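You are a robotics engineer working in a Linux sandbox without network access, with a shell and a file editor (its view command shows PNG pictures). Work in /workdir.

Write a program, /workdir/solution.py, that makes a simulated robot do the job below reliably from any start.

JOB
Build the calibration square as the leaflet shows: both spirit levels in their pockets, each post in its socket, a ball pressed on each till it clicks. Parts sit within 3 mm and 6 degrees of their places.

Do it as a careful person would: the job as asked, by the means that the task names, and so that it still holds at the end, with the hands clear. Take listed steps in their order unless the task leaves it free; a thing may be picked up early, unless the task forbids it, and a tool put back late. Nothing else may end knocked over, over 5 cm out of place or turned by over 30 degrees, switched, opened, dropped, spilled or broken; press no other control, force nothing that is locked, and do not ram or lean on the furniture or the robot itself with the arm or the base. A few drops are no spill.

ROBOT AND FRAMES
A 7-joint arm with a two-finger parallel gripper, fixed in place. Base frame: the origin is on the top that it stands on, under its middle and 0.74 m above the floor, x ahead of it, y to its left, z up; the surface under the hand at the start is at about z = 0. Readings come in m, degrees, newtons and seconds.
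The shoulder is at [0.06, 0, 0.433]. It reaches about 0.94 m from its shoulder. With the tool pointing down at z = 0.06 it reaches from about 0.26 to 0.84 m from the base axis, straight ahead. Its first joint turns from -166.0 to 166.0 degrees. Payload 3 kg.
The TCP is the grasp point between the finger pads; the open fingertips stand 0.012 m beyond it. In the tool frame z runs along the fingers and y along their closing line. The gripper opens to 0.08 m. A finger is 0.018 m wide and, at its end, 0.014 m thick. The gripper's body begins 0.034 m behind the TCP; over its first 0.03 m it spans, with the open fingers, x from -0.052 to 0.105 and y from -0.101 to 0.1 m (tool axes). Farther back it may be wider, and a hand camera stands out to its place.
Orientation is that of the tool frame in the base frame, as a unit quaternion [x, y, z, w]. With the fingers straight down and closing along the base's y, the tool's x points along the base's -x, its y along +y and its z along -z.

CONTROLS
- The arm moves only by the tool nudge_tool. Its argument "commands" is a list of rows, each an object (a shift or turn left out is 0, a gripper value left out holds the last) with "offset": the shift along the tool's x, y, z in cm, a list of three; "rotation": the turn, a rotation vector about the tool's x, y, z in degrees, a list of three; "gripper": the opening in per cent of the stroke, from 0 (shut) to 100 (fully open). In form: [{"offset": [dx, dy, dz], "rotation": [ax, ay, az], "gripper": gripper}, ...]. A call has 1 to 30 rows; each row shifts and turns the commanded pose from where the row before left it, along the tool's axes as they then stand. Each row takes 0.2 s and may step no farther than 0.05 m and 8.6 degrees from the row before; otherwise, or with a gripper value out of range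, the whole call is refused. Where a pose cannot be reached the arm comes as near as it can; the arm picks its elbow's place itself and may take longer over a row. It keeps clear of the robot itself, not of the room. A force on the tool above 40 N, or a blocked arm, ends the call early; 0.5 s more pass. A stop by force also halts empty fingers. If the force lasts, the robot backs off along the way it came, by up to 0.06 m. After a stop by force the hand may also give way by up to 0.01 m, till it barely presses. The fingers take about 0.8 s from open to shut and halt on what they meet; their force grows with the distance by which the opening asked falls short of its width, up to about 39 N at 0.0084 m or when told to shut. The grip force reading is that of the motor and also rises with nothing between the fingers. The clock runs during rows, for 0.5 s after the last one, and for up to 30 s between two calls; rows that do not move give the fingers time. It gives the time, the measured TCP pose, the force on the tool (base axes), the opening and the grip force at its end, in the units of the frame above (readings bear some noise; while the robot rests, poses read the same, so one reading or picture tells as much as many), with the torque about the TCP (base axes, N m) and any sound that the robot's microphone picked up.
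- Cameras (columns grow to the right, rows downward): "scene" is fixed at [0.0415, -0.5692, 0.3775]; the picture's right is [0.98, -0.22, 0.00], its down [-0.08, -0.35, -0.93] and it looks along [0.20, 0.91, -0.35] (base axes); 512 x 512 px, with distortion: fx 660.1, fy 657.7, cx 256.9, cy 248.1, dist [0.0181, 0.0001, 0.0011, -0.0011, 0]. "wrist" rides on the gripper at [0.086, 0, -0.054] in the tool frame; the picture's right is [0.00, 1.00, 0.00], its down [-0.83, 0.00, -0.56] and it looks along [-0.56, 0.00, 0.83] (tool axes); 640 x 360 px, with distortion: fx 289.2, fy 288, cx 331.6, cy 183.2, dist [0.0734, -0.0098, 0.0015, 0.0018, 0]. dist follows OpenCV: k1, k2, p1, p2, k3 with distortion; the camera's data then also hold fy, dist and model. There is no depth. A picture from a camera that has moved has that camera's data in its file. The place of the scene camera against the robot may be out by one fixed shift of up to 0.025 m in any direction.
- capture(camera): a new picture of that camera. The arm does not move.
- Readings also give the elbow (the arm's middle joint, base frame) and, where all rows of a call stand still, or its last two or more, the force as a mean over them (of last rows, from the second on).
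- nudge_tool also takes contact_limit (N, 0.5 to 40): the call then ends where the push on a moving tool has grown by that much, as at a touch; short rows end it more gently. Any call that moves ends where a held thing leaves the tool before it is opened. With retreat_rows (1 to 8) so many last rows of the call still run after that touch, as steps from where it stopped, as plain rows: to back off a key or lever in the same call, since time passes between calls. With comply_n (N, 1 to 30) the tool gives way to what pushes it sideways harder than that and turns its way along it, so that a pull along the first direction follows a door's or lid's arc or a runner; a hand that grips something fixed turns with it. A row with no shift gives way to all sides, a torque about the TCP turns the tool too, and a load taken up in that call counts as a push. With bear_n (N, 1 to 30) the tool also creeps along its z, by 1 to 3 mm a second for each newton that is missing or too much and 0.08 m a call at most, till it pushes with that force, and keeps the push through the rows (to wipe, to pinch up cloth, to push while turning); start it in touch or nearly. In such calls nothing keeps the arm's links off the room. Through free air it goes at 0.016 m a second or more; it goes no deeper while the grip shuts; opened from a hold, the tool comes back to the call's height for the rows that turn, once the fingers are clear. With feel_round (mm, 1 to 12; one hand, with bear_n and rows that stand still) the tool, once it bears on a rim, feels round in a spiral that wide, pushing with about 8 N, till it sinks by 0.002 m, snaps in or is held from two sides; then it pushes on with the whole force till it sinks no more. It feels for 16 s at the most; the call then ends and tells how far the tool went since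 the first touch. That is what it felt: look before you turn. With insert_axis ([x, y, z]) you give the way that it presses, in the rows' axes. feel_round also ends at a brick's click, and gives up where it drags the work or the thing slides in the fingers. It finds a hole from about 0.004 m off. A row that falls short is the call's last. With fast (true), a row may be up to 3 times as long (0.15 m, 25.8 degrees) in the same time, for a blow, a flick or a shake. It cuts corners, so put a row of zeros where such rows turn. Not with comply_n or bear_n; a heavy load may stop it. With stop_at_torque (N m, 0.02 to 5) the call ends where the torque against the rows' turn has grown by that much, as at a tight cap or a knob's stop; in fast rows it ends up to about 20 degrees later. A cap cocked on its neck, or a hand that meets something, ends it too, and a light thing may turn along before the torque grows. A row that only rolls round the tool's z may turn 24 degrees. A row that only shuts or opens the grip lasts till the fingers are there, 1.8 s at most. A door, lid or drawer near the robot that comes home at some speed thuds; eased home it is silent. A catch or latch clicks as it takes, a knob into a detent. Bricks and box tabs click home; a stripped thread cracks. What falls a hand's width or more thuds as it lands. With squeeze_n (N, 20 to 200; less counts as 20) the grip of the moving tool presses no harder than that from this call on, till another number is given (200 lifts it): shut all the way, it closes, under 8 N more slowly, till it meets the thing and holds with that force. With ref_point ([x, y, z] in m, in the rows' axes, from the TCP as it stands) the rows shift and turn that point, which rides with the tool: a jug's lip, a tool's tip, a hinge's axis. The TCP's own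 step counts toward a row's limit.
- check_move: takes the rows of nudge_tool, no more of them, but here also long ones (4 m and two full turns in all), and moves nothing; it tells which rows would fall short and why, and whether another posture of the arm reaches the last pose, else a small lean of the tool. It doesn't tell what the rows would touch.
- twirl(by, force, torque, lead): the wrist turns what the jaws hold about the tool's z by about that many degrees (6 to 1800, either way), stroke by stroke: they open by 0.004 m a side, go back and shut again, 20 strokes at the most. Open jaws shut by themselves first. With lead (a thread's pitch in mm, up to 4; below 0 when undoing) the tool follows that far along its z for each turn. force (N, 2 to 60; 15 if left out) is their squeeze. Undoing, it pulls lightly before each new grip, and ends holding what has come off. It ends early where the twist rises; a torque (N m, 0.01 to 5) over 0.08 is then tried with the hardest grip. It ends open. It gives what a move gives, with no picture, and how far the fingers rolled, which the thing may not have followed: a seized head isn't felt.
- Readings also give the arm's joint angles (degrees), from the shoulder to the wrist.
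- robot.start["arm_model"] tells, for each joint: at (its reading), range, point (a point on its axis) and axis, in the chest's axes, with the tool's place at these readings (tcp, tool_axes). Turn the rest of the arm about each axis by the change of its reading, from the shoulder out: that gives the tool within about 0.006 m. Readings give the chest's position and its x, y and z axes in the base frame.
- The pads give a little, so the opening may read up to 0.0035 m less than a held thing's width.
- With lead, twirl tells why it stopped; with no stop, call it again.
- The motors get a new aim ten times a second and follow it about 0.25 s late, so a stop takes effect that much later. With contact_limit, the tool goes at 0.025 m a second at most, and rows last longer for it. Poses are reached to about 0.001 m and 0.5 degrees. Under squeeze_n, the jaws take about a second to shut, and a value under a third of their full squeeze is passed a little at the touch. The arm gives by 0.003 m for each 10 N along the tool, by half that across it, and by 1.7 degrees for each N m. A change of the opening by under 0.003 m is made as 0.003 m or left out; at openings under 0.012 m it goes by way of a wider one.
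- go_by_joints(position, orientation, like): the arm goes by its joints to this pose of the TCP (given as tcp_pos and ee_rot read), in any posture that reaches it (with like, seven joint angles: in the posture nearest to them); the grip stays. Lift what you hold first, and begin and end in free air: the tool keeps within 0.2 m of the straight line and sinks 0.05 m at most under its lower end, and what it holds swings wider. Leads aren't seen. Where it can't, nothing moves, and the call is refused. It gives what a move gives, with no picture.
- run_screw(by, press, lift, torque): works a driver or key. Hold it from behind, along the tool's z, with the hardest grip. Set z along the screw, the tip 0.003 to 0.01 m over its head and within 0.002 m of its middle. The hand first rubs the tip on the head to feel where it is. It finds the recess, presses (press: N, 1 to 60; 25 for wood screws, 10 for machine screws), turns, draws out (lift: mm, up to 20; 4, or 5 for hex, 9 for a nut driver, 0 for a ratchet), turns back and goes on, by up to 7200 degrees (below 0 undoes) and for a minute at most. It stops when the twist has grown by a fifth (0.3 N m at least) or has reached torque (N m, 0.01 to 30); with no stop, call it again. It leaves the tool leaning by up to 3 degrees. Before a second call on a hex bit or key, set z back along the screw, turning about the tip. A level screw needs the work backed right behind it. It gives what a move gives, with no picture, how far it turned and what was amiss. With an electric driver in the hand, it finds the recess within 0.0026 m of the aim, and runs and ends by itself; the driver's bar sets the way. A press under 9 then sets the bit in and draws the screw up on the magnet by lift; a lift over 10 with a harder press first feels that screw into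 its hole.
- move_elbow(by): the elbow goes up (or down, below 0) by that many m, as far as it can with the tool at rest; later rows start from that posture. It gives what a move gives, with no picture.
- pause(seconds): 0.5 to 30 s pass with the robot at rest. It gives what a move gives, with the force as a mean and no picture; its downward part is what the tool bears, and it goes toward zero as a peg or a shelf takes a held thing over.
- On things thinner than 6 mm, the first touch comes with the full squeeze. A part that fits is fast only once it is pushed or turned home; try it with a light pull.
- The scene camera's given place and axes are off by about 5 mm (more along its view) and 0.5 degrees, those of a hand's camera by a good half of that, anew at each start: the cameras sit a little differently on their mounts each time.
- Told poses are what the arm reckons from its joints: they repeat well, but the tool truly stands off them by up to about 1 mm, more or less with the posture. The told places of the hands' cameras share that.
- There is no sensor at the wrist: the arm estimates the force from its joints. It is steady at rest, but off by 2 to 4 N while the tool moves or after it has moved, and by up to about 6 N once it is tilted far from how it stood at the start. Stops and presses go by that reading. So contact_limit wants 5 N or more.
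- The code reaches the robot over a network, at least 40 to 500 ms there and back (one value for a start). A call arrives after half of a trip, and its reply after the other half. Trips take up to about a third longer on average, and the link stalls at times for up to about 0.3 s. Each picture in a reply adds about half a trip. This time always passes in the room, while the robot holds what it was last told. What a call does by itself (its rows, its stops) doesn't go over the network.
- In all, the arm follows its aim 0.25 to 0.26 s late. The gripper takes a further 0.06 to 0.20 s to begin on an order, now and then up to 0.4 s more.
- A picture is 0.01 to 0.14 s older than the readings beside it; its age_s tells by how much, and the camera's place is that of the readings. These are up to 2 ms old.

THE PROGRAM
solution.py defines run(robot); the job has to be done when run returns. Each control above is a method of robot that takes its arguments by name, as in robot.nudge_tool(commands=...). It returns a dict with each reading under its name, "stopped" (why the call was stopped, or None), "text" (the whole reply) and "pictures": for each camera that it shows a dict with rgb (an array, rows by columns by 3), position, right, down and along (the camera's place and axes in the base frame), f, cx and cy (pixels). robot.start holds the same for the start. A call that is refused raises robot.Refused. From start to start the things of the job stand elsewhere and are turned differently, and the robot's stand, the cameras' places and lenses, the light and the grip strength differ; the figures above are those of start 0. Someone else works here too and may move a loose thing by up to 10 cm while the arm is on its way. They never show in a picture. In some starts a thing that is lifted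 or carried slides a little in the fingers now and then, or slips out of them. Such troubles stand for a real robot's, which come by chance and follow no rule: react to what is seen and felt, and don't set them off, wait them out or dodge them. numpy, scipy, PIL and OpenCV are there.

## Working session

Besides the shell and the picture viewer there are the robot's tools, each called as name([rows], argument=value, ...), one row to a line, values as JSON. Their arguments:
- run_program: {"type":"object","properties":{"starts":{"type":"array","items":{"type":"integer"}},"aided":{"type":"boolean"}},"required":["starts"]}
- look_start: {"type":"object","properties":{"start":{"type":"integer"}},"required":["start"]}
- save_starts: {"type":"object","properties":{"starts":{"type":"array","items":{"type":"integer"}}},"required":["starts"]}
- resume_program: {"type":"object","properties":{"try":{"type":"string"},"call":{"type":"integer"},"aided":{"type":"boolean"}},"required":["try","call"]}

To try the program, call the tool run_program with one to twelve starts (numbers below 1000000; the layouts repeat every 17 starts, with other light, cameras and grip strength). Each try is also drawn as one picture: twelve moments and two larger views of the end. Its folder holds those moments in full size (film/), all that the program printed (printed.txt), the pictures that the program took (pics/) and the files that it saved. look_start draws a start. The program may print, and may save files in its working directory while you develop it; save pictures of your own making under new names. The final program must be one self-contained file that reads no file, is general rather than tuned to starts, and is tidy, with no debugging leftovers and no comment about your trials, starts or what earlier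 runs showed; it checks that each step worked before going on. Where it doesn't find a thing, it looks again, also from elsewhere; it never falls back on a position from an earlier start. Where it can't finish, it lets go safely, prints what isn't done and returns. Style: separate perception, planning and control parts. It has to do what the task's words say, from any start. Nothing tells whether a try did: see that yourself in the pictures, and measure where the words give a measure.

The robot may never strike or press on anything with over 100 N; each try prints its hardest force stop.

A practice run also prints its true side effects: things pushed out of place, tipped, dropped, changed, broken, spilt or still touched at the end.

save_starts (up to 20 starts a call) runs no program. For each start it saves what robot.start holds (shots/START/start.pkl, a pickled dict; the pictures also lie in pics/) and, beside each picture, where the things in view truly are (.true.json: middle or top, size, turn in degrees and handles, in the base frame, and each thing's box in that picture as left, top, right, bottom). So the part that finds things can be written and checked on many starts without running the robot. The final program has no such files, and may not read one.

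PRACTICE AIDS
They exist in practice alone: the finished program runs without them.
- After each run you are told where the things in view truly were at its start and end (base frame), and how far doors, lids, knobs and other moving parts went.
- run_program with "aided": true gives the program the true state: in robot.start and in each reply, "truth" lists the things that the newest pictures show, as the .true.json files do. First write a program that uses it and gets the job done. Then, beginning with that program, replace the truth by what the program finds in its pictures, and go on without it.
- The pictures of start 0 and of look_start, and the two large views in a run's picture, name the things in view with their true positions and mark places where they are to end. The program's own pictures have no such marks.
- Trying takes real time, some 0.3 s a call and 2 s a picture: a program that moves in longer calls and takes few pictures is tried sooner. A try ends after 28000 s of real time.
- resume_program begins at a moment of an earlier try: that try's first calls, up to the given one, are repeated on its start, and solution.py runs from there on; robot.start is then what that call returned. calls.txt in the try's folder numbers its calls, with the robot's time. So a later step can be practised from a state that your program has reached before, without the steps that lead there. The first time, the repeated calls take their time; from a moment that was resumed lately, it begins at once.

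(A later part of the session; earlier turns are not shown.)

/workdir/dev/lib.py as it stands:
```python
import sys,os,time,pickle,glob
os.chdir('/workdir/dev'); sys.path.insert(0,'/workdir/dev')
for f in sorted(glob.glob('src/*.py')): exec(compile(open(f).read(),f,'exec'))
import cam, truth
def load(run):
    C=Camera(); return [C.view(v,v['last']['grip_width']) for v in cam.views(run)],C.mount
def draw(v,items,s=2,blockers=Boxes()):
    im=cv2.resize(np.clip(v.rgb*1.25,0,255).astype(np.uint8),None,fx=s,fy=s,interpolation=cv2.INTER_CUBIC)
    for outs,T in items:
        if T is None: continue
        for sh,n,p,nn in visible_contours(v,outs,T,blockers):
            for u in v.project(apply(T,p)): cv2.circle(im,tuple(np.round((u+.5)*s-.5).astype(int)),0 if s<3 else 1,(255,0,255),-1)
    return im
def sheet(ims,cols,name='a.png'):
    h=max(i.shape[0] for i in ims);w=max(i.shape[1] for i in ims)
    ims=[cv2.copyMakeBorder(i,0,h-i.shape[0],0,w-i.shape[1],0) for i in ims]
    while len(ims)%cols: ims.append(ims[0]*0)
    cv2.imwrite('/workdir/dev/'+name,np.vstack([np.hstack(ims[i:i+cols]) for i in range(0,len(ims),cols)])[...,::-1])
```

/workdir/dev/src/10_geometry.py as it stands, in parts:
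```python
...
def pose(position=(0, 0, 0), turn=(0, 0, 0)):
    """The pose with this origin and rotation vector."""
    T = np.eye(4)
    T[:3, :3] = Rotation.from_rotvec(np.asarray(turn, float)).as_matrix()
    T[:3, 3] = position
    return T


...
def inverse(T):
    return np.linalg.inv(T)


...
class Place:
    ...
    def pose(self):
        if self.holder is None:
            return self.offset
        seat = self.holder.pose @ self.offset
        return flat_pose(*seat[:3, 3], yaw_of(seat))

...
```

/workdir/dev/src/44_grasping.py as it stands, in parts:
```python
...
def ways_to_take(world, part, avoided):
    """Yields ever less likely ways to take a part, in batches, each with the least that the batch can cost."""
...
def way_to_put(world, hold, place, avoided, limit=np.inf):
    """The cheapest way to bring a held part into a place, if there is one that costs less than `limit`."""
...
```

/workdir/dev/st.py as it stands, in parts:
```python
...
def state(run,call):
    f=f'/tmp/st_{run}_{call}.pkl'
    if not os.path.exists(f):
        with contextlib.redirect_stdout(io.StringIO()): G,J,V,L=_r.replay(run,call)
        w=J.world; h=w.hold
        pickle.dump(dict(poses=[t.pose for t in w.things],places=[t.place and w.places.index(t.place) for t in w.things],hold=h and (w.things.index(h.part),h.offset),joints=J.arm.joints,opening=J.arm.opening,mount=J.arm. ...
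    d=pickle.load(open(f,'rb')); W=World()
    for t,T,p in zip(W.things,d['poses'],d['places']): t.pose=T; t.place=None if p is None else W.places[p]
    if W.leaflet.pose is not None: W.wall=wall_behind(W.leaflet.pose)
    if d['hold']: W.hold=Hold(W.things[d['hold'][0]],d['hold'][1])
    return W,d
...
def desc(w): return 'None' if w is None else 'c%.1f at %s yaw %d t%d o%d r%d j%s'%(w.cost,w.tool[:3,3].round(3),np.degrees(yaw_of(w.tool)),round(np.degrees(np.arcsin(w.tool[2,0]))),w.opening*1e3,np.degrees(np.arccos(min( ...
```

```bash
cd /workdir/dev; export OMP_NUM_THREADS=1; sed -i 's/G,J,V,L=_r.replay(run,call)/G,J,V,L=_r.replay(run,call,None,False)/' st.py; cat > d5.py <<'EOF'
from st import *
import lib
W,d=state('020_start5',214); p=W.posts['green']; pl=W.places[5]; print(p.pose[:3,3],p.pose[:3,2],pl.pose[:3,3])
ways=sum(ways_to_take(W,p,[]),[]); print(len(ways))
seen=set()
for w in ways:
    key=tuple(np.round(np.append(w.hold.offset[:3,3]/.001,w.hold.offset[:3,2]/.04)))
    if key in seen: continue
    seen.add(key)
    t=pl.pose@inverse(w.hold.offset); tilt=np.degrees(np.arcsin(t[2,0]))
    if abs(tilt)<67:
        lib.STEEPEST_PUT=np.radians(70)
        print(desc(w),'| put tilt %.0f'%tilt,desc(way_to_put(W,w.hold,pl,[])))
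EOF
python d5.py | cut -c1-190; grep "plan_pick\|put done\|SETBACK" ../runs/020_start35/trace.txt | sed -n '7,62p' | cut -c1-130
```

```text
[ 0.4929 -0.1792  0.0073] [-0.8633  0.5047  0.0045] [ 0.5833 -0.0615  0.0318]
262
c2.0 at [ 0.455 -0.157  0.018] yaw 149 t25 o20 r24 j[-25.  31.   1. 122.   3.  51.   5.] | put tilt 65 None
c2.0 at [ 0.462 -0.161  0.018] yaw 149 t25 o20 r0 j[-24.  26.   2. 131.   3.  48.   5.] | put tilt 65 None
c2.5 at [ 0.455 -0.157  0.018] yaw 149 t30 o20 r0 j[-25.  27.   2. 128.   4.  54.   4.] | put tilt 60 None
c2.8 at [ 0.462 -0.161  0.018] yaw -30 t-25 o20 r0 j[ -24.   26.    2.  131.    3.   48. -175.] | put tilt -65 None
c2.6 at [ 0.455 -0.157  0.018] yaw -30 t-25 o20 r24 j[ -25.   31.    1.  122.    3.   51. -175.] | put tilt -65 None
c2.7 at [ 0.45  -0.154  0.018] yaw 149 t25 o20 r24 j[-25.  31.   1. 124.   3.  50.   5.] | put tilt 65 None
c3.2 at [ 0.45  -0.154  0.018] yaw 149 t30 o20 r0 j[-25.  27.   2. 130.   4.  53.   4.] | put tilt 60 None
c3.2 at [ 0.45  -0.154  0.018] yaw -30 t-25 o20 r24 j[ -25.   31.    1.  124.    3.   50. -175.] | put tilt -65 None
c3.6 at [ 0.455 -0.157  0.018] yaw -30 t-30 o20 r0 j[ -25.   27.    2.  128.    4.   54. -176.] | put tilt -60 None
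c4.0 at [ 0.45  -0.154  0.018] yaw 149 t36 o20 r0 j[-25.  30.   2. 125.   4.  61.   4.] | put tilt 54 None
c4.0 at [ 0.45  -0.154  0.018] yaw -30 t-30 o20 r0 j[ -25.   27.    2.  130.    4.   53. -176.] | put tilt -60 None
  91 plan_pick yellow post c0.2 at [0.214 0.33  0.076] yaw 16 tilt 8 open 20 rise 8 -> None 
 101 take SETBACK the yellow post slipped out of the fingers
 110 plan_pick yellow post c0.2 at [0.201 0.326 0.088] yaw -32 tilt 8 open 20 rise 8 -> None 
 123 put SETBACK the arm stopped on its way: the held thing left the tool; the commanded pose is now the measured one
 131 plan_pick yellow post c2.2 at [0.298 0.253 0.015] yaw 165 tilt 0 open 20 rise 0 -> None 
 153 put done yellow post c9.2 at [0.636 0.21  0.016] yaw 0 tilt 0 open 19 rise 0 -> a free spot on the table 
 161 plan_pick yellow post c0.1 at [0.636 0.211 0.017] yaw 0 tilt 8 open 20 rise 8 -> None 
 172 take SETBACK the yellow post slipped out of the fingers
 181 plan_pick yellow post c0.0 at [0.573 0.213 0.015] yaw -179 tilt 0 open 20 rise 0 -> None 
 191 take SETBACK the yellow post slipped out of the fingers
 200 plan_pick yellow post c0.1 at [0.568 0.214 0.015] yaw 1 tilt 0 open 20 rise 0 -> None 
 222 put done yellow post c9.2 at [0.644 0.239 0.015] yaw -150 tilt 0 open 19 rise 0 -> a free spot on the table 
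 230 plan_pick yellow post c0.1 at [0.642 0.239 0.016] yaw -150 tilt 8 open 20 rise 8 -> None 
 252 put done yellow post c9.4 at [0.648 0.224 0.017] yaw -165 tilt 8 open 19 rise 8 -> a free spot on the table 
 260 plan_pick yellow post c0.1 at [0.648 0.225 0.015] yaw -165 tilt 8 open 20 rise 8 -> None 
 282 put done yellow post c9.4 at [0.648 0.224 0.017] yaw -165 tilt 8 open 19 rise 8 -> a free spot on the table 
 290 plan_pick yellow post c0.1 at [0.647 0.225 0.016] yaw -165 tilt 8 open 20 rise 8 -> None 
 312 put done yellow post c9.4 at [0.648 0.224 0.017] yaw -165 tilt 8 open 19 rise 8 -> a free spot on the table 
 320 plan_pick yellow post c0.1 at [0.648 0.225 0.016] yaw -165 tilt 8 open 20 rise 8 -> None 
 342 put done yellow post c9.4 at [0.648 0.224 0.017] yaw -165 tilt 8 open 19 rise 8 -> a free spot on the table 
 350 plan_pick yellow post c0.1 at [0.648 0.225 0.016] yaw -164 tilt 8 open 20 rise 8 -> None 
 361 take SETBACK the yellow post slipped out of the fingers
 370 plan_pick yellow post c0.0 at [0.673 0.229 0.015] yaw 13 tilt 0 open 20 rise 0 -> None 
 392 put done yellow post c8.9 at [0.643 0.182 0.021] yaw -30 tilt 0 open 19 rise 0 -> a free spot on the table 
 400 plan_pick yellow post c2.2 at [0.645 0.184 0.018] yaw 150 tilt 47 open 20 rise 0 -> None 
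 425 put done yellow post c2.9 at [0.36  0.144 0.088] yaw 31 tilt -42 open 19 rise 42 -> the yellow post 
 425 plan_pick blue post c0.0 at [0.263 0.332 0.097] yaw 56 tilt 0 open 20 rise 0 -> None 
 447 put done blue post c0.0 at [0.502 0.201 0.108] yaw -150 tilt 0 open 19 rise 0 -> the blue post 
 447 plan_pick green post c0.2 at [0.363 0.336 0.057] yaw -134 tilt 15 open 20 rise 15 -> None 
 459 put SETBACK the arm stopped on its way: the held thing left the tool; the commanded pose is now the measured one
 467 plan_pick green post c0.4 at [0.5   0.306 0.015] yaw -35 tilt 8 open 20 rise 8 -> None 
 488 put done green post c8.9 at [0.727 0.219 0.02 ] yaw 15 tilt 15 open 19 rise 15 -> a free spot on the table 
 496 plan_pick green post c0.1 at [0.729 0.221 0.015] yaw -165 tilt 8 open 20 rise 8 -> None 
 519 put done green post c9.2 at [0.726 0.228 0.016] yaw -150 tilt 8 open 19 rise 8 -> a free spot on the table 
 528 plan_pick green post c0.1 at [0.725 0.23  0.015] yaw -149 tilt 8 open 20 rise 8 -> None 
 551 put done green post c9.4 at [0.729 0.22  0.016] yaw -165 tilt 8 open 19 rise 8 -> a free spot on the table 
 560 plan_pick green post c0.1 at [0.728 0.22  0.016] yaw -164 tilt 8 open 20 rise 8 -> None 
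 576 put SETBACK things lie otherwise than planned
 579 put SETBACK the ball is no longer where it was
 598 put done green post c9.0 at [0.645 0.197 0.043] yaw 15 tilt 20 open 19 rise 20 -> a free spot on the table 
 606 plan_pick green post c0.2 at [0.657 0.2   0.015] yaw 14 tilt -8 open 20 rise 8 -> None 
 629 put done green post c9.0 at [0.667 0.203 0.019] yaw 15 tilt -15 open 19 rise 15 -> a free spot on the table 
 638 plan_pick green post c0.1 at [0.658 0.201 0.016] yaw -165 tilt -8 open 20 rise 8 -> None 
 660 put done green post c8.7 at [0.624 0.193 0.02 ] yaw -30 tilt 0 open 19 rise 0 -> a free spot on the table 
 668 plan_pick green post c3.0 at [0.632 0.188 0.017] yaw 150 tilt 47 open 20 rise 0 -> None 
 679 take SETBACK the green post slipped out of the fingers
 688 plan_pick green post c5.8 at [0.635 0.188 0.017] yaw 150 tilt 47 open 20 rise 0 -> None 
 711 _insert SETBACK the green post did not go in
 711 put SETBACK the green post did not go in
 733 put done green post c3.3 at [0.328 0.005 0.074] yaw -58 tilt -43 open 19 rise 43 -> the green post 
 733 plan_pick ball c0.1 at [0.801 0.181 0.015] yaw 15 tilt 8 open 27 rise 8 -> None 
 749 put SETBACK the red post is no longer where it was
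 772 put done ball c0.3 at [0.374 0.23  0.077] yaw -163 tilt 10 open 26 rise 10 -> the ball on the red post 
 772 plan_pick ball c0.2 at [0.618 0.134 0.016] yaw -165 tilt 15 open 27 rise 15 -> None 
 798 put done ball c0.3 at [0.322 0.016 0.098] yaw 166 tilt 15 open 26 rise 15 -> the ball on the green post 
 798 plan_pick ball c0.1 at [0.543 0.326 0.015] yaw -150 tilt 8 open 27 rise 8 -> None 
```

```bash
cd /workdir/dev; ls; ls src; wc -l src/*; ls ../runs | tail -30
```

```text
a.png
b.png
b1.py
b2.py
b3.py
b4.py
b5.py
ba0.py
build.py
c1.py
calls.py
cam.py
crops.py
d1.py
d2.py
d3.py
d4.py
d5.py
ds.py
e1.py
ed.py
fk0.py
h0.py
h1.py
hand0.py
kin0.py
lib.py
logwrap.py
meas.py
meas2.py
mont.py
ms0.png
ms1.png
ms2.png
mw0.png
mw1.png
mw2.png
p1.py
plotlay.py
r1.py
r2.py
replay.py
src
st.py
t1.py
t2.py
t3.py
t4.py
t5.py
t6.py
t7.py
t8.py
t9.py
tile.py
tr.sh
truth.py
truthlog.py
tw.py
x_oracle.py
x_probe.py
x_probe2.py
x_survey.py
xlib.py
10_geometry.py
20_views.py
30_finding.py
32_parts.py
34_tracking.py
40_planning.py
42_looking.py
44_grasping.py
50_control.py
52_hand.py
60_job.py
   410 src/10_geometry.py
   230 src/20_views.py
   127 src/30_finding.py
   319 src/32_parts.py
   122 src/34_tracking.py
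   140 src/40_planning.py
    77 src/42_looking.py
   212 src/44_grasping.py
   109 src/50_control.py
   178 src/52_hand.py
   131 src/60_job.py
  2055 total
014_start12
015_start11
015_start12
016_start0
016_start1
016_start2
016_start3
016_start4
016_start5
017_start0
018_start10
018_start11
018_start6
018_start7
018_start8
018_start9
019_start12
019_start13
019_start14
019_start15
019_start16
019_start9
020_start0
020_start15
020_start2
020_start35
020_start37
020_start38
020_start40
020_start5
```

```bash
cd /workdir/dev; cat src/10_geometry.py src/20_views.py src/30_finding.py
```

```text
"""Builds the calibration square: two spirit levels, four posts, four marker balls.

The file has five parts: geometry (the robot and the parts as they are made), perception,
planning, control, and the job that ties them together. Lengths are in metres, poses are
4 x 4 matrices in the base frame, and angles are in radians unless a name says otherwise.
"""
from collections import namedtuple
from contextlib import contextmanager
from copy import copy
from dataclasses import dataclass, replace
from itertools import combinations, product, zip_longest

import cv2
import numpy as np
from scipy.ndimage import zoom
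from scipy.spatial.transform import Rotation

# =============================================================================================
# Geometry
# =============================================================================================

EX, EY, UP = np.eye(3)


def unit(v):
    return v / np.maximum(np.linalg.norm(v, axis=-1, keepdims=True), 1e-12)


def pose(position=(0, 0, 0), turn=(0, 0, 0)):
    """The pose with this origin and rotation vector."""
    T = np.eye(4)
    T[:3, :3] = Rotation.from_rotvec(np.asarray(turn, float)).as_matrix()
    T[:3, 3] = position
    return T


def flat_pose(x, y, z, yaw):
    return pose((x, y, z), yaw * UP)


def shifted(T, shift):
    """The pose(s) T moved along the base's axes."""
    T = T.copy()
    T[..., :3, 3] += shift
    return T


def displaced(T, change):
    """T shifted by change[:3] and turned about its own origin by change[3:], in outer axes."""
    moved = pose(T[:3, 3] + change[:3], change[3:6])
    moved[:3, :3] = moved[:3, :3] @ T[:3, :3]
    return moved


def apply(T, points):
    return np.asarray(points) @ T[:3, :3].T + T[:3, 3]


def inverse(T):
    return np.linalg.inv(T)


def yaw_of(T):
    return np.arctan2(T[1, 0], T[0, 0])


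def lean_of(T):
    """The angle between the z axis of T and the vertical."""
    return np.arccos(np.clip(T[..., 2, 2], -1, 1))


def turn_between(A, B):
    """The rotation vector from pose A to pose B, in the axes of A."""
    return Rotation.from_matrix(A[:3, :3].T @ B[:3, :3]).as_rotvec()


def gap_between(A, B):
    return float(np.linalg.norm(A[:3, 3] - B[:3, 3]))


def pose_along(position, axis):
    """A pose whose z axis is `axis` and whose y axis is level."""
    axis = unit(np.asarray(axis, float))
    return pose(position, np.arctan2(axis[1], axis[0]) * UP) @ pose(turn=np.arccos(np.clip(axis[2], -1, 1)) * EY)


def tool_pose(position, yaw, tilt=0.0):
    """Fingers down, the camera on the side `yaw`; a positive tilt raises the camera over the TCP."""
    return pose(position, yaw * UP) @ pose(turn=np.pi * EX) @ pose(turn=tilt * EY)


class Boxes:
    """A set of oriented boxes: poses (..., n, 4, 4) and half sizes (n, 3)."""

    def __init__(self, poses=(), halves=()):
        self.poses = np.asarray(poses, float) if len(poses) else np.zeros((0, 4, 4))
        self.halves = np.asarray(halves, float).reshape(-1, 3)

    @classmethod
    def spanning(cls, *spans):
        """Boxes from their ((x0, x1), (y0, y1), (z0, z1)) extents."""
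        spans = np.sort(np.asarray(spans, float), axis=2)
        return cls([pose(span.mean(1)) for span in spans], np.diff(spans, axis=2) / 2)

    def __add__(self, other):
        return Boxes(np.concatenate([self.poses, other.poses], axis=-3), np.vstack([self.halves, other.halves]))

    def at(self, T):
        """These boxes, carried by the pose or the stack of poses T."""
        return Boxes(T[..., None, :, :] @ self.poses, self.halves)

    def grown(self, margin):
        return Boxes(self.poses, self.halves + margin)

    def corners(self):
        signs = np.array(list(product((-1, 1), repeat=3)))
        return np.array([apply(T, signs * half) for T, half in zip(self.poses, self.halves)])

    def distance(self, points):
        """From each point to the nearest box."""
        nearest = np.full(len(points), np.inf)
        for T, half in zip(self.poses, self.halves):
            outside = np.abs((points - T[:3, 3]) @ T[:3, :3]) - half
            nearest = np.minimum(nearest, np.linalg.norm(np.maximum(outside, 0), axis=1))
        return nearest

    def hide(self, eye, points):
        """Whether a box stands between the eye and each point."""
        hidden = np.zeros(len(points), bool)
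        for T, half in zip(self.poses, self.halves):
            start = (eye - T[:3, 3]) @ T[:3, :3]
            way = (points - eye) @ T[:3, :3] + 1e-12
            low, high = (-half - start) / way, (half - start) / way
            enter, leave = np.minimum(low, high).max(1), np.maximum(low, high).min(1)
            hidden |= (enter < leave) & (enter < 1) & (leave > 0)
        return hidden


# ----- The robot -----

SHOULDER = np.array([0.06, 0.0, 0.433])
JOINT_RANGE = np.radians([[-164, 164], [-99, 99], [-164, 164], [6, 174], [-164, 164], [-33, 179], [-209, 119]])
JOINT_SIGN = np.array([1, 1, 1, -1, 1, -1, 1])
JOINT_ZERO = np.radians([0, 0, 0, 0, 0, 180, 45])
LINKS = [(0, 0, 0), (0, 0, -90), (0, 0.316, 90), (0.0825, 0, 90), (-0.0825, 0.384, -90), (0, 0, 90), (0.088, 0, 90)]
WRIST_TO_TCP = 0.207
STROKE = 0.08
FINGERTIP = 0.012
CAMERA_IN_TOOL = pose((0.086, 0, -0.054), np.radians(-34.2) * EY) @ pose(turn=np.pi / 2 * UP)

STAND = Boxes.spanning(((-0.2, 0.151), (-0.122, 0.217), (0.068, 0.101)),
                       ((-0.1, 0.1), (-0.1, 0.1), (0, 0.07)),
                       ((-0.1, 0.08), (-0.097, 0.097), (0.1, 0.22)),
                       ((-0.2, -0.11), (0.12, 0.21), (0.1, 1.2))) \
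    + Boxes([flat_pose(SHOULDER[0], 0, 0.3, yaw) for yaw in np.radians([0, 45, 90, 135])], 4 * [(0.073, 0.031, 0.2)])
FOREARM = {3: Boxes.spanning(((-0.138, 0.055), (-0.055, 0.124), (-0.055, 0.111))),
           4: Boxes.spanning(((-0.055, 0.055), (-0.055, 0.13), (-0.265, 0.052))),
           5: Boxes.spanning(((-0.048, 0.132), (-0.051, 0.082), (-0.044, 0.056)))}
PALM = Boxes.spanning(((-0.0205, 0.0205), (-0.102, 0.102), (-0.046, -0.034)),
                      ((-0.025, 0.025), (-0.103, 0.103), (-0.066, -0.046)),
                      ((-0.031, 0.031), (-0.103, 0.103), (-0.11, -0.066)),
                      ((-0.052, -0.02), (-0.016, 0.016), (-0.082, -0.038)),
                      ((-0.044, 0.044), (-0.095, 0.095), (-0.15, -0.1)),
                      ((-0.046, 0.046), (-0.046, 0.046), (-0.26, -0.15))) \
    + Boxes([pose((0.088, 0, -0.064), np.radians(-34.2) * EY), pose((0.055, 0, -0.08), np.radians(-22) * EY)],
            [(0.015, 0.016, 0.012), (0.028, 0.006, 0.005)])


def finger_boxes(opening):
    spans = []
    for side in (-1, 1):
        pad = side * opening / 2
        spans += [((-0.009, 0.009), (pad, pad + side * 0.0145), (-0.011, FINGERTIP)),
                  ((-0.01, 0.01), (pad + side * 0.005, pad + side * 0.02), (-0.021, -0.011)),
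                  ((-0.0105, 0.0105), (pad + side * 0.01, pad + side * 0.0265), (-0.036, -0.021))]
    return Boxes.spanning(*spans)


def link_frames(joints):
    """The poses of the seven links and of the tool, (..., 8, 4, 4), at these joint readings."""
    theta = np.asarray(joints) * JOINT_SIGN + JOINT_ZERO
    T, frames = pose(SHOULDER), []
    for k, (a, d, alpha) in enumerate(LINKS):
        spin = np.tile(np.eye(4), theta.shape[:-1] + (1, 1))
        spin[..., 0, 0] = spin[..., 1, 1] = np.cos(theta[..., k])
        spin[..., 1, 0] = np.sin(theta[..., k])
        spin[..., 0, 1] = -spin[..., 1, 0]
        spin[..., 2, 3] = d
        T = T @ (pose((a, 0, 0), np.radians(alpha) * EX) @ spin)
        frames.append(T)
    return np.stack(frames + [T @ pose((0, 0, WRIST_TO_TCP), np.radians(135) * UP)], axis=-3)


# ----- The things on the table -----

def circle(radius, z, centre=(0, 0), count=32):
    angles = np.arange(count) * 2 * np.pi / count
    return np.column_stack([centre[0] + radius * np.cos(angles), centre[1] + radius * np.sin(angles), np.full(count, z)])


def rod(radius, low, high):
    return np.vstack([circle(radius, low), circle(radius, high)])


def directions(count):
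    """Unit vectors spread evenly over all directions."""
    k = np.arange(count) + 0.5
    z, angle = 1 - 2 * k / count, k * np.pi * (3 - 5 ** 0.5)
    return np.column_stack([np.sqrt(1 - z * z) * np.cos(angle), np.sqrt(1 - z * z) * np.sin(angle), z])


def rounded_box(half, radius):
    return (np.array(list(product((-1, 1), repeat=3)))[:, None] * (np.array(half) - radius) + radius * directions(60)).reshape(-1, 3)


def cylinder_boxes(radius, low, high):
    return Boxes.spanning(((-radius, radius), (-radius, radius), (low, high)))


Outline = namedtuple("Outline", "points shade")


@dataclass(eq=False)
class Thing:
    """Something on the table: convex outlines, front ones first, to find it by, and boxes to keep clear of."""
    name: str
    kind: str
    colour: str
    outlines: list
    body: Boxes
    pose: np.ndarray = None
    place: object = None
    last_seen: np.ndarray = None

    @property
    def middle(self):
        return apply(self.pose, self.body.poses[0, :3, 3])

    def bottom_at(self, T):
        return min(apply(T, outline.points)[:, 2].min() for outline in self.outlines)

    def forget(self):
        self.last_seen, self.pose, self.place = self.middle, None, None


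# The frame's origin is on the table under the corner socket; x runs along the long arm.
BAR_TOP, RIM_TOP, SOCKET_TOP = 0.018, 0.025, 0.032
SOCKETS = {"red": (0, 0), "yellow": (0.095, 0), "blue": (0, 0.135), "green": (0.22, 0)}
POCKETS = (flat_pose(0.1577, 0, BAR_TOP, 0), flat_pose(0, 0.0677, BAR_TOP, np.pi / 2))
FRAME_BARS = Boxes.spanning(((-0.018, 0.238), (-0.018, 0.018), (0, BAR_TOP)), ((-0.018, 0.018), (-0.018, 0.153), (0, BAR_TOP)))
POCKET_RIM = Boxes.spanning(((-0.0235, 0.0235), (-0.011, 0.011), (0, RIM_TOP - BAR_TOP)))


def make_frame():
    outlines = [Outline(circle(radius, SOCKET_TOP, centre), shade)
                for centre in SOCKETS.values() for radius, shade in ((0.0042, "dark"), (0.011, "light"))]
    outlines += [Outline(POCKET_RIM.at(pocket).corners()[0, 1::2], "light") for pocket in POCKETS]
    sockets = [cylinder_boxes(0.011, BAR_TOP, SOCKET_TOP).at(pose((x, y, 0))) for x, y in SOCKETS.values()]
    return Thing("frame", "frame", "dark", outlines, sum(sockets + [POCKET_RIM.at(pocket) for pocket in POCKETS], FRAME_BARS))


# A board's origin is on the table under its middle; it has four holes or pins in a row.
POST_BOARD_TOP, BALL_BOARD_TOP = 0.02, 0.012
BOARD_STATIONS = (-0.075, -0.025, 0.025, 0.075)


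def make_board(name, half_width, top, pin_height):
    plank = Boxes.spanning(((-0.105, 0.105), (-half_width, half_width), (0, top)))
    pins = [cylinder_boxes(0.0022, top, top + pin_height).at(pose((x, 0, 0))) for x in BOARD_STATIONS if pin_height]
    return Thing(name, "board", "wood", [Outline(plank.corners()[0], "wood")], sum(pins, plank))


# The leaflet's origin is where the middle of its page would meet the table; it leans back toward y and the wall.
LEAFLET_SLOPE, LEAFLET_WIDTH, LEAFLET_START, LEAFLET_END = np.radians(60), 0.42, 0.0075, 0.3045


def make_leaflet():
    slope, half = pose(turn=LEAFLET_SLOPE * EX), LEAFLET_WIDTH / 2
    page = apply(slope, [(x, y, 0) for x in (-half, half) for y in (LEAFLET_START, LEAFLET_END)])
    panel = Boxes.spanning(((-half, half), (0.004, LEAFLET_END), (-0.006, 0))).at(slope)
    return Thing("leaflet", "leaflet", "light", [Outline(page, "any")], panel + Boxes.spanning(((-half, half), (0.11, 0.2), (0, 0.18))))


def wall_behind(leaflet):
    """The room in which the wall may stand: behind the leaflet, somewhat askew to it, and clear of the robot's stand."""
    slab, stand = Boxes.spanning(((-1.2, 1.2), (0, 0.6), (-0.1, 1.2))), STAND.corners().reshape(-1, 3)
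    for distance in (0.24, 0.28, 0.32):
        walls = [slab.at(leaflet @ flat_pose(0, distance, 0, yaw)) for yaw in np.radians(np.arange(-14, 15))]
        walls = [wall for wall in walls if wall.distance(stand).min() > 0.03]
        if walls:
            return walls[0] + walls[-1]
    return Boxes()


# A post's origin is on its lower shoulder, a level's and a ball's in the middle; z is up when they are seated.
POST_LENGTH = {"red": 0.03, "yellow": 0.07, "blue": 0.09, "green": 0.05}
POST_RADIUS, SPIGOT, PIN = 0.006, 0.013, 0.007
LEVEL_HALF = np.array([0.02, 0.0075, 0.0075])
BALL_RADIUS, BALL_HEIGHT, COLLAR_RADIUS = 0.0095, 0.0105, 0.0055


def make_post(colour):
    rods = ((POST_RADIUS, 0, POST_LENGTH[colour]), (0.0038, -SPIGOT, 0), (0.0022, POST_LENGTH[colour], POST_LENGTH[colour] + PIN))
    outlines = [Outline(rod(*size), shade) for size, shade in zip(rods, (colour, "any", "any"))]
    return Thing(f"{colour} post", "post", colour, outlines, sum((cylinder_boxes(*size) for size in rods), Boxes()))


def make_level():
    return Thing("spirit level", "level", "lime", [Outline(rounded_box(LEVEL_HALF, 0.001), "lime")], Boxes([pose()], [LEVEL_HALF]))


def make_ball():
    outlines = [Outline(BALL_RADIUS * directions(900), "any"), Outline(rod(COLLAR_RADIUS, -BALL_HEIGHT, -0.0077), "dark")]
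    return Thing("ball", "ball", "grey", outlines, cylinder_boxes(0.009, -0.0095, 0.0095))


@dataclass
class Hold:
    """A part between the fingers, its pose in the tool's frame, and how often it may be tried in its place before it is gripped anew."""
    part: Thing
    offset: np.ndarray
    chances: int = 2

    @property
    def width(self):
        if self.part.kind == "level":
            return 2 * LEVEL_HALF[np.abs(self.offset[1, :3]).argmax()]
        return 2 * (POST_RADIUS if self.part.kind == "post" else BALL_RADIUS)

    @property
    def body(self):
        return self.part.body.at(self.offset)


@dataclass(eq=False)
class Place:
    """Where one of some parts is to sit: at `offset` on its holder, or on the table if it has none, and how deep it goes in."""
    name: str
    parts: list
    holder: Thing
    offset: np.ndarray
    depth: float

    @property
    def pose(self):
        if self.holder is None:
            return self.offset
        seat = self.holder.pose @ self.offset
        return flat_pose(*seat[:3, 3], yaw_of(seat))

    @property
    def occupant(self):
        return next((part for part in self.parts if part.place is self), None)

    @property
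    def ready(self):
        """Whether its holder has been found, and is seated if it is a part."""
        return self.holder.pose is not None and (self.holder.kind == "frame" or self.holder.place is not None)


class World:
    """What is known of the things on the table. A thing's pose is None while its place is not known."""

    def __init__(self):
        self.frame, self.leaflet = make_frame(), make_leaflet()
        self.post_board = make_board("post board", 0.025, POST_BOARD_TOP, 0)
        self.ball_board = make_board("ball board", 0.02, BALL_BOARD_TOP, 0.006)
        self.levels = [make_level() for _ in POCKETS]
        self.posts = {colour: make_post(colour) for colour in SOCKETS}
        self.balls = [make_ball() for _ in SOCKETS]
        self.parts = self.levels + list(self.posts.values()) + self.balls
< truncated lines 372-497 >
...                 y * radial + p1 * (r2 + 2 * y * y) + 2 * p2 * x * y], axis=-1)
        return np.where(local[..., 2:] > 1e-3, bent * self.focal + self.centre, -1e3)

    def rays(self, pixels):
        matrix = np.array([[self.focal[0], 0, self.centre[0]], [0, self.focal[1], self.centre[1]], [0, 0, 1]])
        flat = cv2.undistortPoints(np.asarray(pixels, float).reshape(-1, 1, 2), matrix, self.dist).reshape(-1, 2)
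        return unit(np.column_stack([flat, np.ones(len(flat))]) @ self.camera[:3, :3].T)

    def on_plane(self, pixels, z):
        rays, eye = self.rays(pixels), self.eye
        return eye + rays * ((z - eye[2]) / np.minimum(rays[:, 2], -1e-3))[:, None]

    def in_picture(self, pixels, border=3):
        return ((pixels > border) & (pixels < self.size - 1 - border)).all(-1)

    def sees(self, points, blockers=Boxes(), border=3):
        seen = self.in_picture(self.project(points), border)
        seen[seen] = ~(blockers + self.fingers.grown(0.0008)).hide(self.eye, points[seen])
        return seen

    def shade(self, name):
        """A grey picture in which things of the named kind are brighter than what surrounds them."""
        if name not in self.shades:
            self.shades[name] = SHADES[name](*np.moveaxis(self.rgb, 2, 0)).astype(np.float32)
        return self.shades[name]

    def mask(self, colour):
        """1 where the picture has the named colour, else 0."""
        if ("mask", colour) not in self.shades:
            hue, saturation, value = cv2.split(cv2.cvtColor(cv2.GaussianBlur(self.rgb, (0, 0), 0.7), cv2.COLOR_RGB2HSV))
            first, last, palest, deepest = COLOURS[colour]
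            match = ((hue - first) % 360 < last - first) & (saturation > palest) & (saturation <= deepest)
            self.shades["mask", colour] = (match & (value > 0.13 * WHITE)).astype(np.float32)
        return self.shades["mask", colour]


def sample(image, pixels):
    """The image's values at these pixels, of any shape (..., 2)."""
    flat = pixels.reshape(-1, 2).astype(np.float32)
    padded = np.vstack([flat, np.zeros((-len(flat) % 1024 or 1024 * (not len(flat)), 2), np.float32)])
    values = cv2.remap(image, padded.reshape(-1, 1024, 2), None, cv2.INTER_LINEAR, borderMode=cv2.BORDER_REPLICATE)
    return values.reshape((-1,) + image.shape[2:])[:len(flat)].reshape(pixels.shape[:-1] + image.shape[2:])


def contour(view, points, T, spacing=2.0):
    """Points on the silhouette of a convex body at T, in the body's axes, and their outward normals in the picture."""
    local = apply(inverse(view.camera) @ T, points)
    if local[:, 2].min() < 0.01:
        return np.zeros((0, 3)), np.zeros((0, 2))
    flat = local[:, :2] / local[:, 2:] * view.focal
    ring = cv2.convexHull(flat.astype(np.float32), returnPoints=False)[:, 0]
    ring = np.append(ring, ring[0])
    run = np.append(0, np.cumsum(np.linalg.norm(np.diff(flat[ring], axis=0), axis=1)))
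    count = int(np.clip(run[-1] / spacing, 12, 160))
    stops = (np.arange(count) + 0.5) * run[-1] / count
    here, before, after = (np.column_stack([np.interp(stops + step, run, points[ring, k], period=run[-1]) for k in range(3)])
                           for step in (0, -0.7, 0.7))
    along = unit(view.project(apply(T, after)) - view.project(apply(T, before)))
    return here, np.column_stack([along[:, 1], -along[:, 0]])


def edge_offsets(view, shade, pixels, normals, reach):
    """How far along its normal each pixel lies from the best edge within `reach`, and that edge's contrast."""
    steps = np.arange(-reach - 1, reach + 1.01, 0.5)
    across = pixels[:, None] + steps[:, None] * normals[:, None]
    aside = normals[:, None, ::-1] * (0.7, -0.7)
    image = view.rgb if shade == "any" else view.shade(shade)
    profile = (sample(image, across - aside) + sample(image, across) + sample(image, across + aside)) / 3
    fall = profile[:, :-3] - profile[:, 3:]
    fall = np.sqrt((fall ** 2).mean(2)) if shade == "any" else fall
    middles = steps[:-3] + 0.75
    peaks = (fall[:, 1:-1] >= fall[:, :-2]) & (fall[:, 1:-1] > fall[:, 2:])
    merit = np.where(peaks, fall[:, 1:-1], 0) / (1 + (middles[1:-1] / reach) ** 2)
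    rows, best = np.arange(len(pixels)), merit.argmax(1) + 1
    left, top, right = fall[rows, best - 1], fall[rows, best], fall[rows, best + 1]
    fraction = np.clip(0.5 * (left - right) / np.minimum(left - 2 * top + right, -1e-6), -0.5, 0.5)
    return middles[best] + 0.5 * fraction, np.where(peaks[rows, best - 1], top, 0)


def visible_contours(view, outlines, T, blockers):
    """For each outline of a body at T: its shade, how many contour points it has, and those that show, with normals."""
    covered = []
    for outline in outlines:
        points, normals = contour(view, outline.points, T)
        pixels = view.project(apply(T, points))
        own = np.ones(len(points), bool)
        for corners, outward in covered:
            own &= ((pixels[:, None] - corners) * outward).sum(2).max(1) > 1.0
        if len(points):
            covered.append((pixels, normals))
        shown = own & view.sees(apply(T, points), blockers)
        yield outline.shade, own.sum(), points[shown], normals[shown]


def fit_outlines(views, outlines, start, spread, blockers=Boxes(), reaches=(6, 4, 2.5, 2, 2), calibrate=False, axes=np.eye(3)):
    """Moves a body from the pose `start` till its outlines lie on the edges in the views.

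    `spread` tells how far it may well be from there: shifts along and turns about `axes`. With
    `calibrate` the camera's mount is fitted too. The support is the share of the visible outline
    that has an edge under it; `seen` is the share of the outline that is visible.
    """
    mount = views[0].mount
    scale = np.concatenate([spread, MOUNT_SPREAD if calibrate else np.zeros(6), [0.4]])
    state = np.concatenate([np.zeros(6), mount, [0.0]])
    free = np.flatnonzero(scale)

    def body(s):
        return displaced(start, np.concatenate([axes @ s[:3], axes @ s[3:6]]))

    def misses(s):
        T, error = body(s), pose(s[6:9], s[9:12])
        return np.concatenate([((view.project(apply(T, points), view.told @ error) - found) * normals).sum(1) + s[12]
                               for view, points, found, normals in edges])

    support = seen = 0.0
    for reach in reaches:
        T, edges, contrasts, total = body(state), [], [], 0
        for view in views:
            rows = []
            for shade, count, points, normals in visible_contours(view, outlines, T, blockers):
                total += count
                if len(points):
                    pixels = view.project(apply(T, points))
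                    offsets, contrast = edge_offsets(view, shade, pixels, normals, reach)
                    rows.append((points, pixels + offsets[:, None] * normals, normals))
                    contrasts.append(contrast)
            if rows:
                edges.append((view, *map(np.vstack, zip(*rows))))
        if sum(map(len, contrasts)) < 10:
            return Fit(start, 0.0, 0.0)
        contrast = np.concatenate(contrasts)
        trust = np.clip((contrast - EDGE_CONTRAST / 2) / (2 * EDGE_CONTRAST), 0, 1)
        for _ in range(3):
            miss = misses(state)
            slopes = np.column_stack([(misses(state + 1e-3 * scale[k] * np.eye(13)[k]) - miss) / 1e-3 for k in free])
            weight = trust / (1 + (miss / (reach / 4)) ** 2)
            normal = slopes.T @ (slopes * weight[:, None]) + np.eye(len(free))
            state[free] -= scale[free] * np.linalg.solve(normal, slopes.T @ (weight * miss) + state[free] / scale[free])
            mount[:] = state[6:12]
        support = float(np.mean((np.abs(misses(state)) < 1.0) & (contrast > EDGE_CONTRAST)))
        seen = len(contrast) / total
    return Fit(body(state), support, seen)


# ----- Finding the large things -----

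def ground_grid(centre, reach, cell, z):
    steps = np.arange(-round(reach / cell), round(reach / cell) + 1) * cell
    return np.stack(np.broadcast_arrays(centre[0] + steps[:, None], centre[1] + steps, z), axis=-1)


def sharpness(eye, points):
    """How finely a camera at `eye` sees the table at these points: 1 from 0.3 m straight above."""
    way = eye - points
    return 0.09 * way[..., 2] / np.linalg.norm(way, axis=-1) ** 3


def mosaic(views, picture_of, grid, blockers, treat=lambda flat: flat):
    """The views' pictures laid out on a level grid and averaged, and how well each cell was seen."""
    total, weights = 0.0, 1e-6
    for view in views:
        coarse = grid[::4, ::4]
        seen = view.sees(coarse.reshape(-1, 3), blockers).reshape(coarse.shape[:2])
        weight = (cv2.erode(seen.astype(np.uint8), np.ones((2, 2))) * sharpness(view.eye, coarse)).astype(np.float32)
        weight = np.kron(weight, np.ones((4, 4), np.float32))[:len(grid), :len(grid)]
        total = total + weight * treat(sample(picture_of(view), view.project(grid)))
        weights = weights + weight
    return total / weights, weights


def best_placement(evidence, weights, grid, footprint):
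    """The flat pose at which a footprint holds the most evidence and the band round it the least, and that lead."""
    evidence = np.where(weights > 0.02, evidence, 0.3).astype(np.float32)
    cell = grid[1, 0, 0] - grid[0, 0, 0]
    patch = ground_grid((0, 0), np.linalg.norm(footprint.corners(), axis=2).max() + 0.02, cell, 0.005)
    best = (None, 0.0)
    for yaw in np.radians(np.arange(0, 360, 4)):
        gap = footprint.at(flat_pose(0, 0, 0, yaw)).distance(patch.reshape(-1, 3)).reshape(patch.shape[:2])
        inside, band = gap == 0, (gap > 0.005) & (gap < 0.018)
        lead = cv2.filter2D(evidence, -1, (inside / inside.sum() - band / band.sum()).astype(np.float32))
        if lead.max() > best[1]:
            best = (flat_pose(*grid.reshape(-1, 3)[lead.argmax(), :2], 0, yaw), lead.max())
    return best


def find_frame(world, views, calibrate):
    """Finds the dark L and, with `calibrate`, from its sockets the camera's true place on its mount."""
    mount, former_mount = views[0].mount, views[0].mount.copy()
    if calibrate:
        mount[:] = 0
    grid, blockers = ground_grid((0.3, 0), 0.8, 0.004, BAR_TOP), world.tall_solids()
    darkness, weights = mosaic(views, lambda view: np.clip(np.log(0.9 * WHITE / (view.shade("light") + 1)), 0, 1), grid, blockers)
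    guess, lead = best_placement(darkness, weights, grid, FRAME_BARS)
    if lead > 0.3:
        bars = [Outline(corners, "dark") for corners in FRAME_BARS.corners()]
        rough = fit_outlines(views, bars, guess, [0.01, 0.01, 0, 0, 0, 0.05], blockers, (8, 6, 4), calibrate)
        fit = fit_outlines(views, world.frame.outlines, rough.pose, [0.005, 0.005, 0.0005, 0, 0, 0.03], blockers, (5, 4, 3, 2, 2), calibrate)
        if fit.support > (0.55 if calibrate else 0.4):
            world.frame.pose = fit.pose
            return
    mount[:] = former_mount


def find_boards(world, views):
    """Finds the two wooden boards and tells them apart by their sizes."""
    grid, blockers = ground_grid(world.frame.pose[:3, 3], 0.8, 0.004, 0.014), STAND + world.solids(world.post_board, world.ball_board)
    wood, weights = mosaic(views, lambda view: view.mask("wood"), grid, world.tall_solids())
    boards, footprint = (world.post_board, world.ball_board), Boxes([pose()], [(0.105, 0.023, 0.01)])
    for board in boards:
        board.pose = None
    for _ in boards:
        guess, lead = best_placement(wood, weights, grid, footprint)
        if lead < 0.45:
            return
        wood[footprint.at(guess).distance(grid.reshape(-1, 3)).reshape(wood.shape) < 0.015] = 0
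        fits = {board: fit_outlines(views, board.outlines, guess, [0.01, 0.01, 0, 0, 0, 0.05], blockers, (8, 6, 4, 3, 2))
                for board in boards if board.pose is None}
        board = max(fits, key=lambda option: fits[option].support)
        if fits[board].support > 0.4:
            board.pose = fits[board].pose


def meeting_points(eye_a, rays_a, eye_b, rays_b):
    """Where pairs of rays come nearest to each other, and by how much they miss; without end if nearly parallel."""
    cosine, apart = (rays_a * rays_b).sum(-1), eye_b - eye_a
    along_a, along_b, sine2 = rays_a @ apart, rays_b @ apart, np.maximum(1 - cosine ** 2, 1e-9)
    near_a = eye_a + rays_a * ((along_a - cosine * along_b) / sine2)[..., None]
    near_b = eye_b + rays_b * ((cosine * along_a - along_b) / sine2)[..., None]
    return (near_a + near_b) / 2, np.where(sine2 > 0.12 ** 2, np.linalg.norm(near_a - near_b, axis=-1), np.inf)


def raised_features(views):
    """The places of features that two views share and that stand well above the table: mostly the leaflet's print."""
    sift, features, found = cv2.SIFT_create(1200), [], [np.zeros((0, 3))]
    for view in views:
        keys, descriptors = sift.detectAndCompute(np.clip(view.shade("light"), 0, 255).astype(np.uint8), None)
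        if len(keys) > 2:
            features.append((view.eye, view.rays([key.pt for key in keys]), descriptors))
    for (eye_a, rays_a, marks_a), (eye_b, rays_b, marks_b) in combinations(features, 2):
        pairs = np.array([(best.queryIdx, best.trainIdx) for best, second in cv2.BFMatcher().knnMatch(marks_a, marks_b, 2)
                          if best.distance < 0.8 * second.distance], int).reshape(-1, 2)
        points, miss = meeting_points(eye_a, rays_a[pairs[:, 0]], eye_b, rays_b[pairs[:, 1]])
        found.append(points[(miss < 0.002) & (points[:, 2] > 0.04) & (points[:, 2] < 0.27)])
    return np.vstack(found)


def find_leaflet(world, views):
    """Finds the sloping plane of the print, then slides the page along it till its edges fit."""
    points, frame = raised_features(views), world.frame.pose[:3, 3]
    points = points[(STAND.distance(points) > 0.02) & (np.linalg.norm(points - frame, axis=1) < 0.8)]
    best = (np.zeros(len(points), bool), 0.0, 0.0)
    for yaw in np.radians(np.arange(0, 360, 1.0)):
        foot = points @ flat_pose(0, 0, 0, yaw)[:3, 1] - points[:, 2] / np.tan(LEAFLET_SLOPE)
        together = np.abs(foot - foot[::max(1, len(foot) // 80), None]) < 0.005
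        if together.size and together.sum(1).max() > best[0].sum():
            on_page = together[together.sum(1).argmax()]
            best = (on_page, yaw, foot[on_page].mean())
    on_page, yaw, foot = best
    if on_page.sum() < 25:
        return
    plane = flat_pose(0, 0, 0, yaw) @ pose((0, foot, 0))
    low, high = np.percentile(points[on_page] @ plane[:3, 0], (3, 97))
    room = max(0.0, (LEAFLET_WIDTH - (high - low)) / 2)
    fits = [fit_outlines(views, world.leaflet.outlines, plane @ pose(((low + high) / 2 + along, 0, 0)),
                         [0.008, 0.004, 0, 0, 0, 0.03], STAND, (7, 4, 2), axes=plane[:3, :3])
            for along in np.arange(-room, room + 0.006, 0.012)]
    fit = max(fits, key=lambda option: option.support)
    if fit.support > 0.5:
        world.leaflet.pose, world.wall = fit.pose, wall_behind(fit.pose)
```

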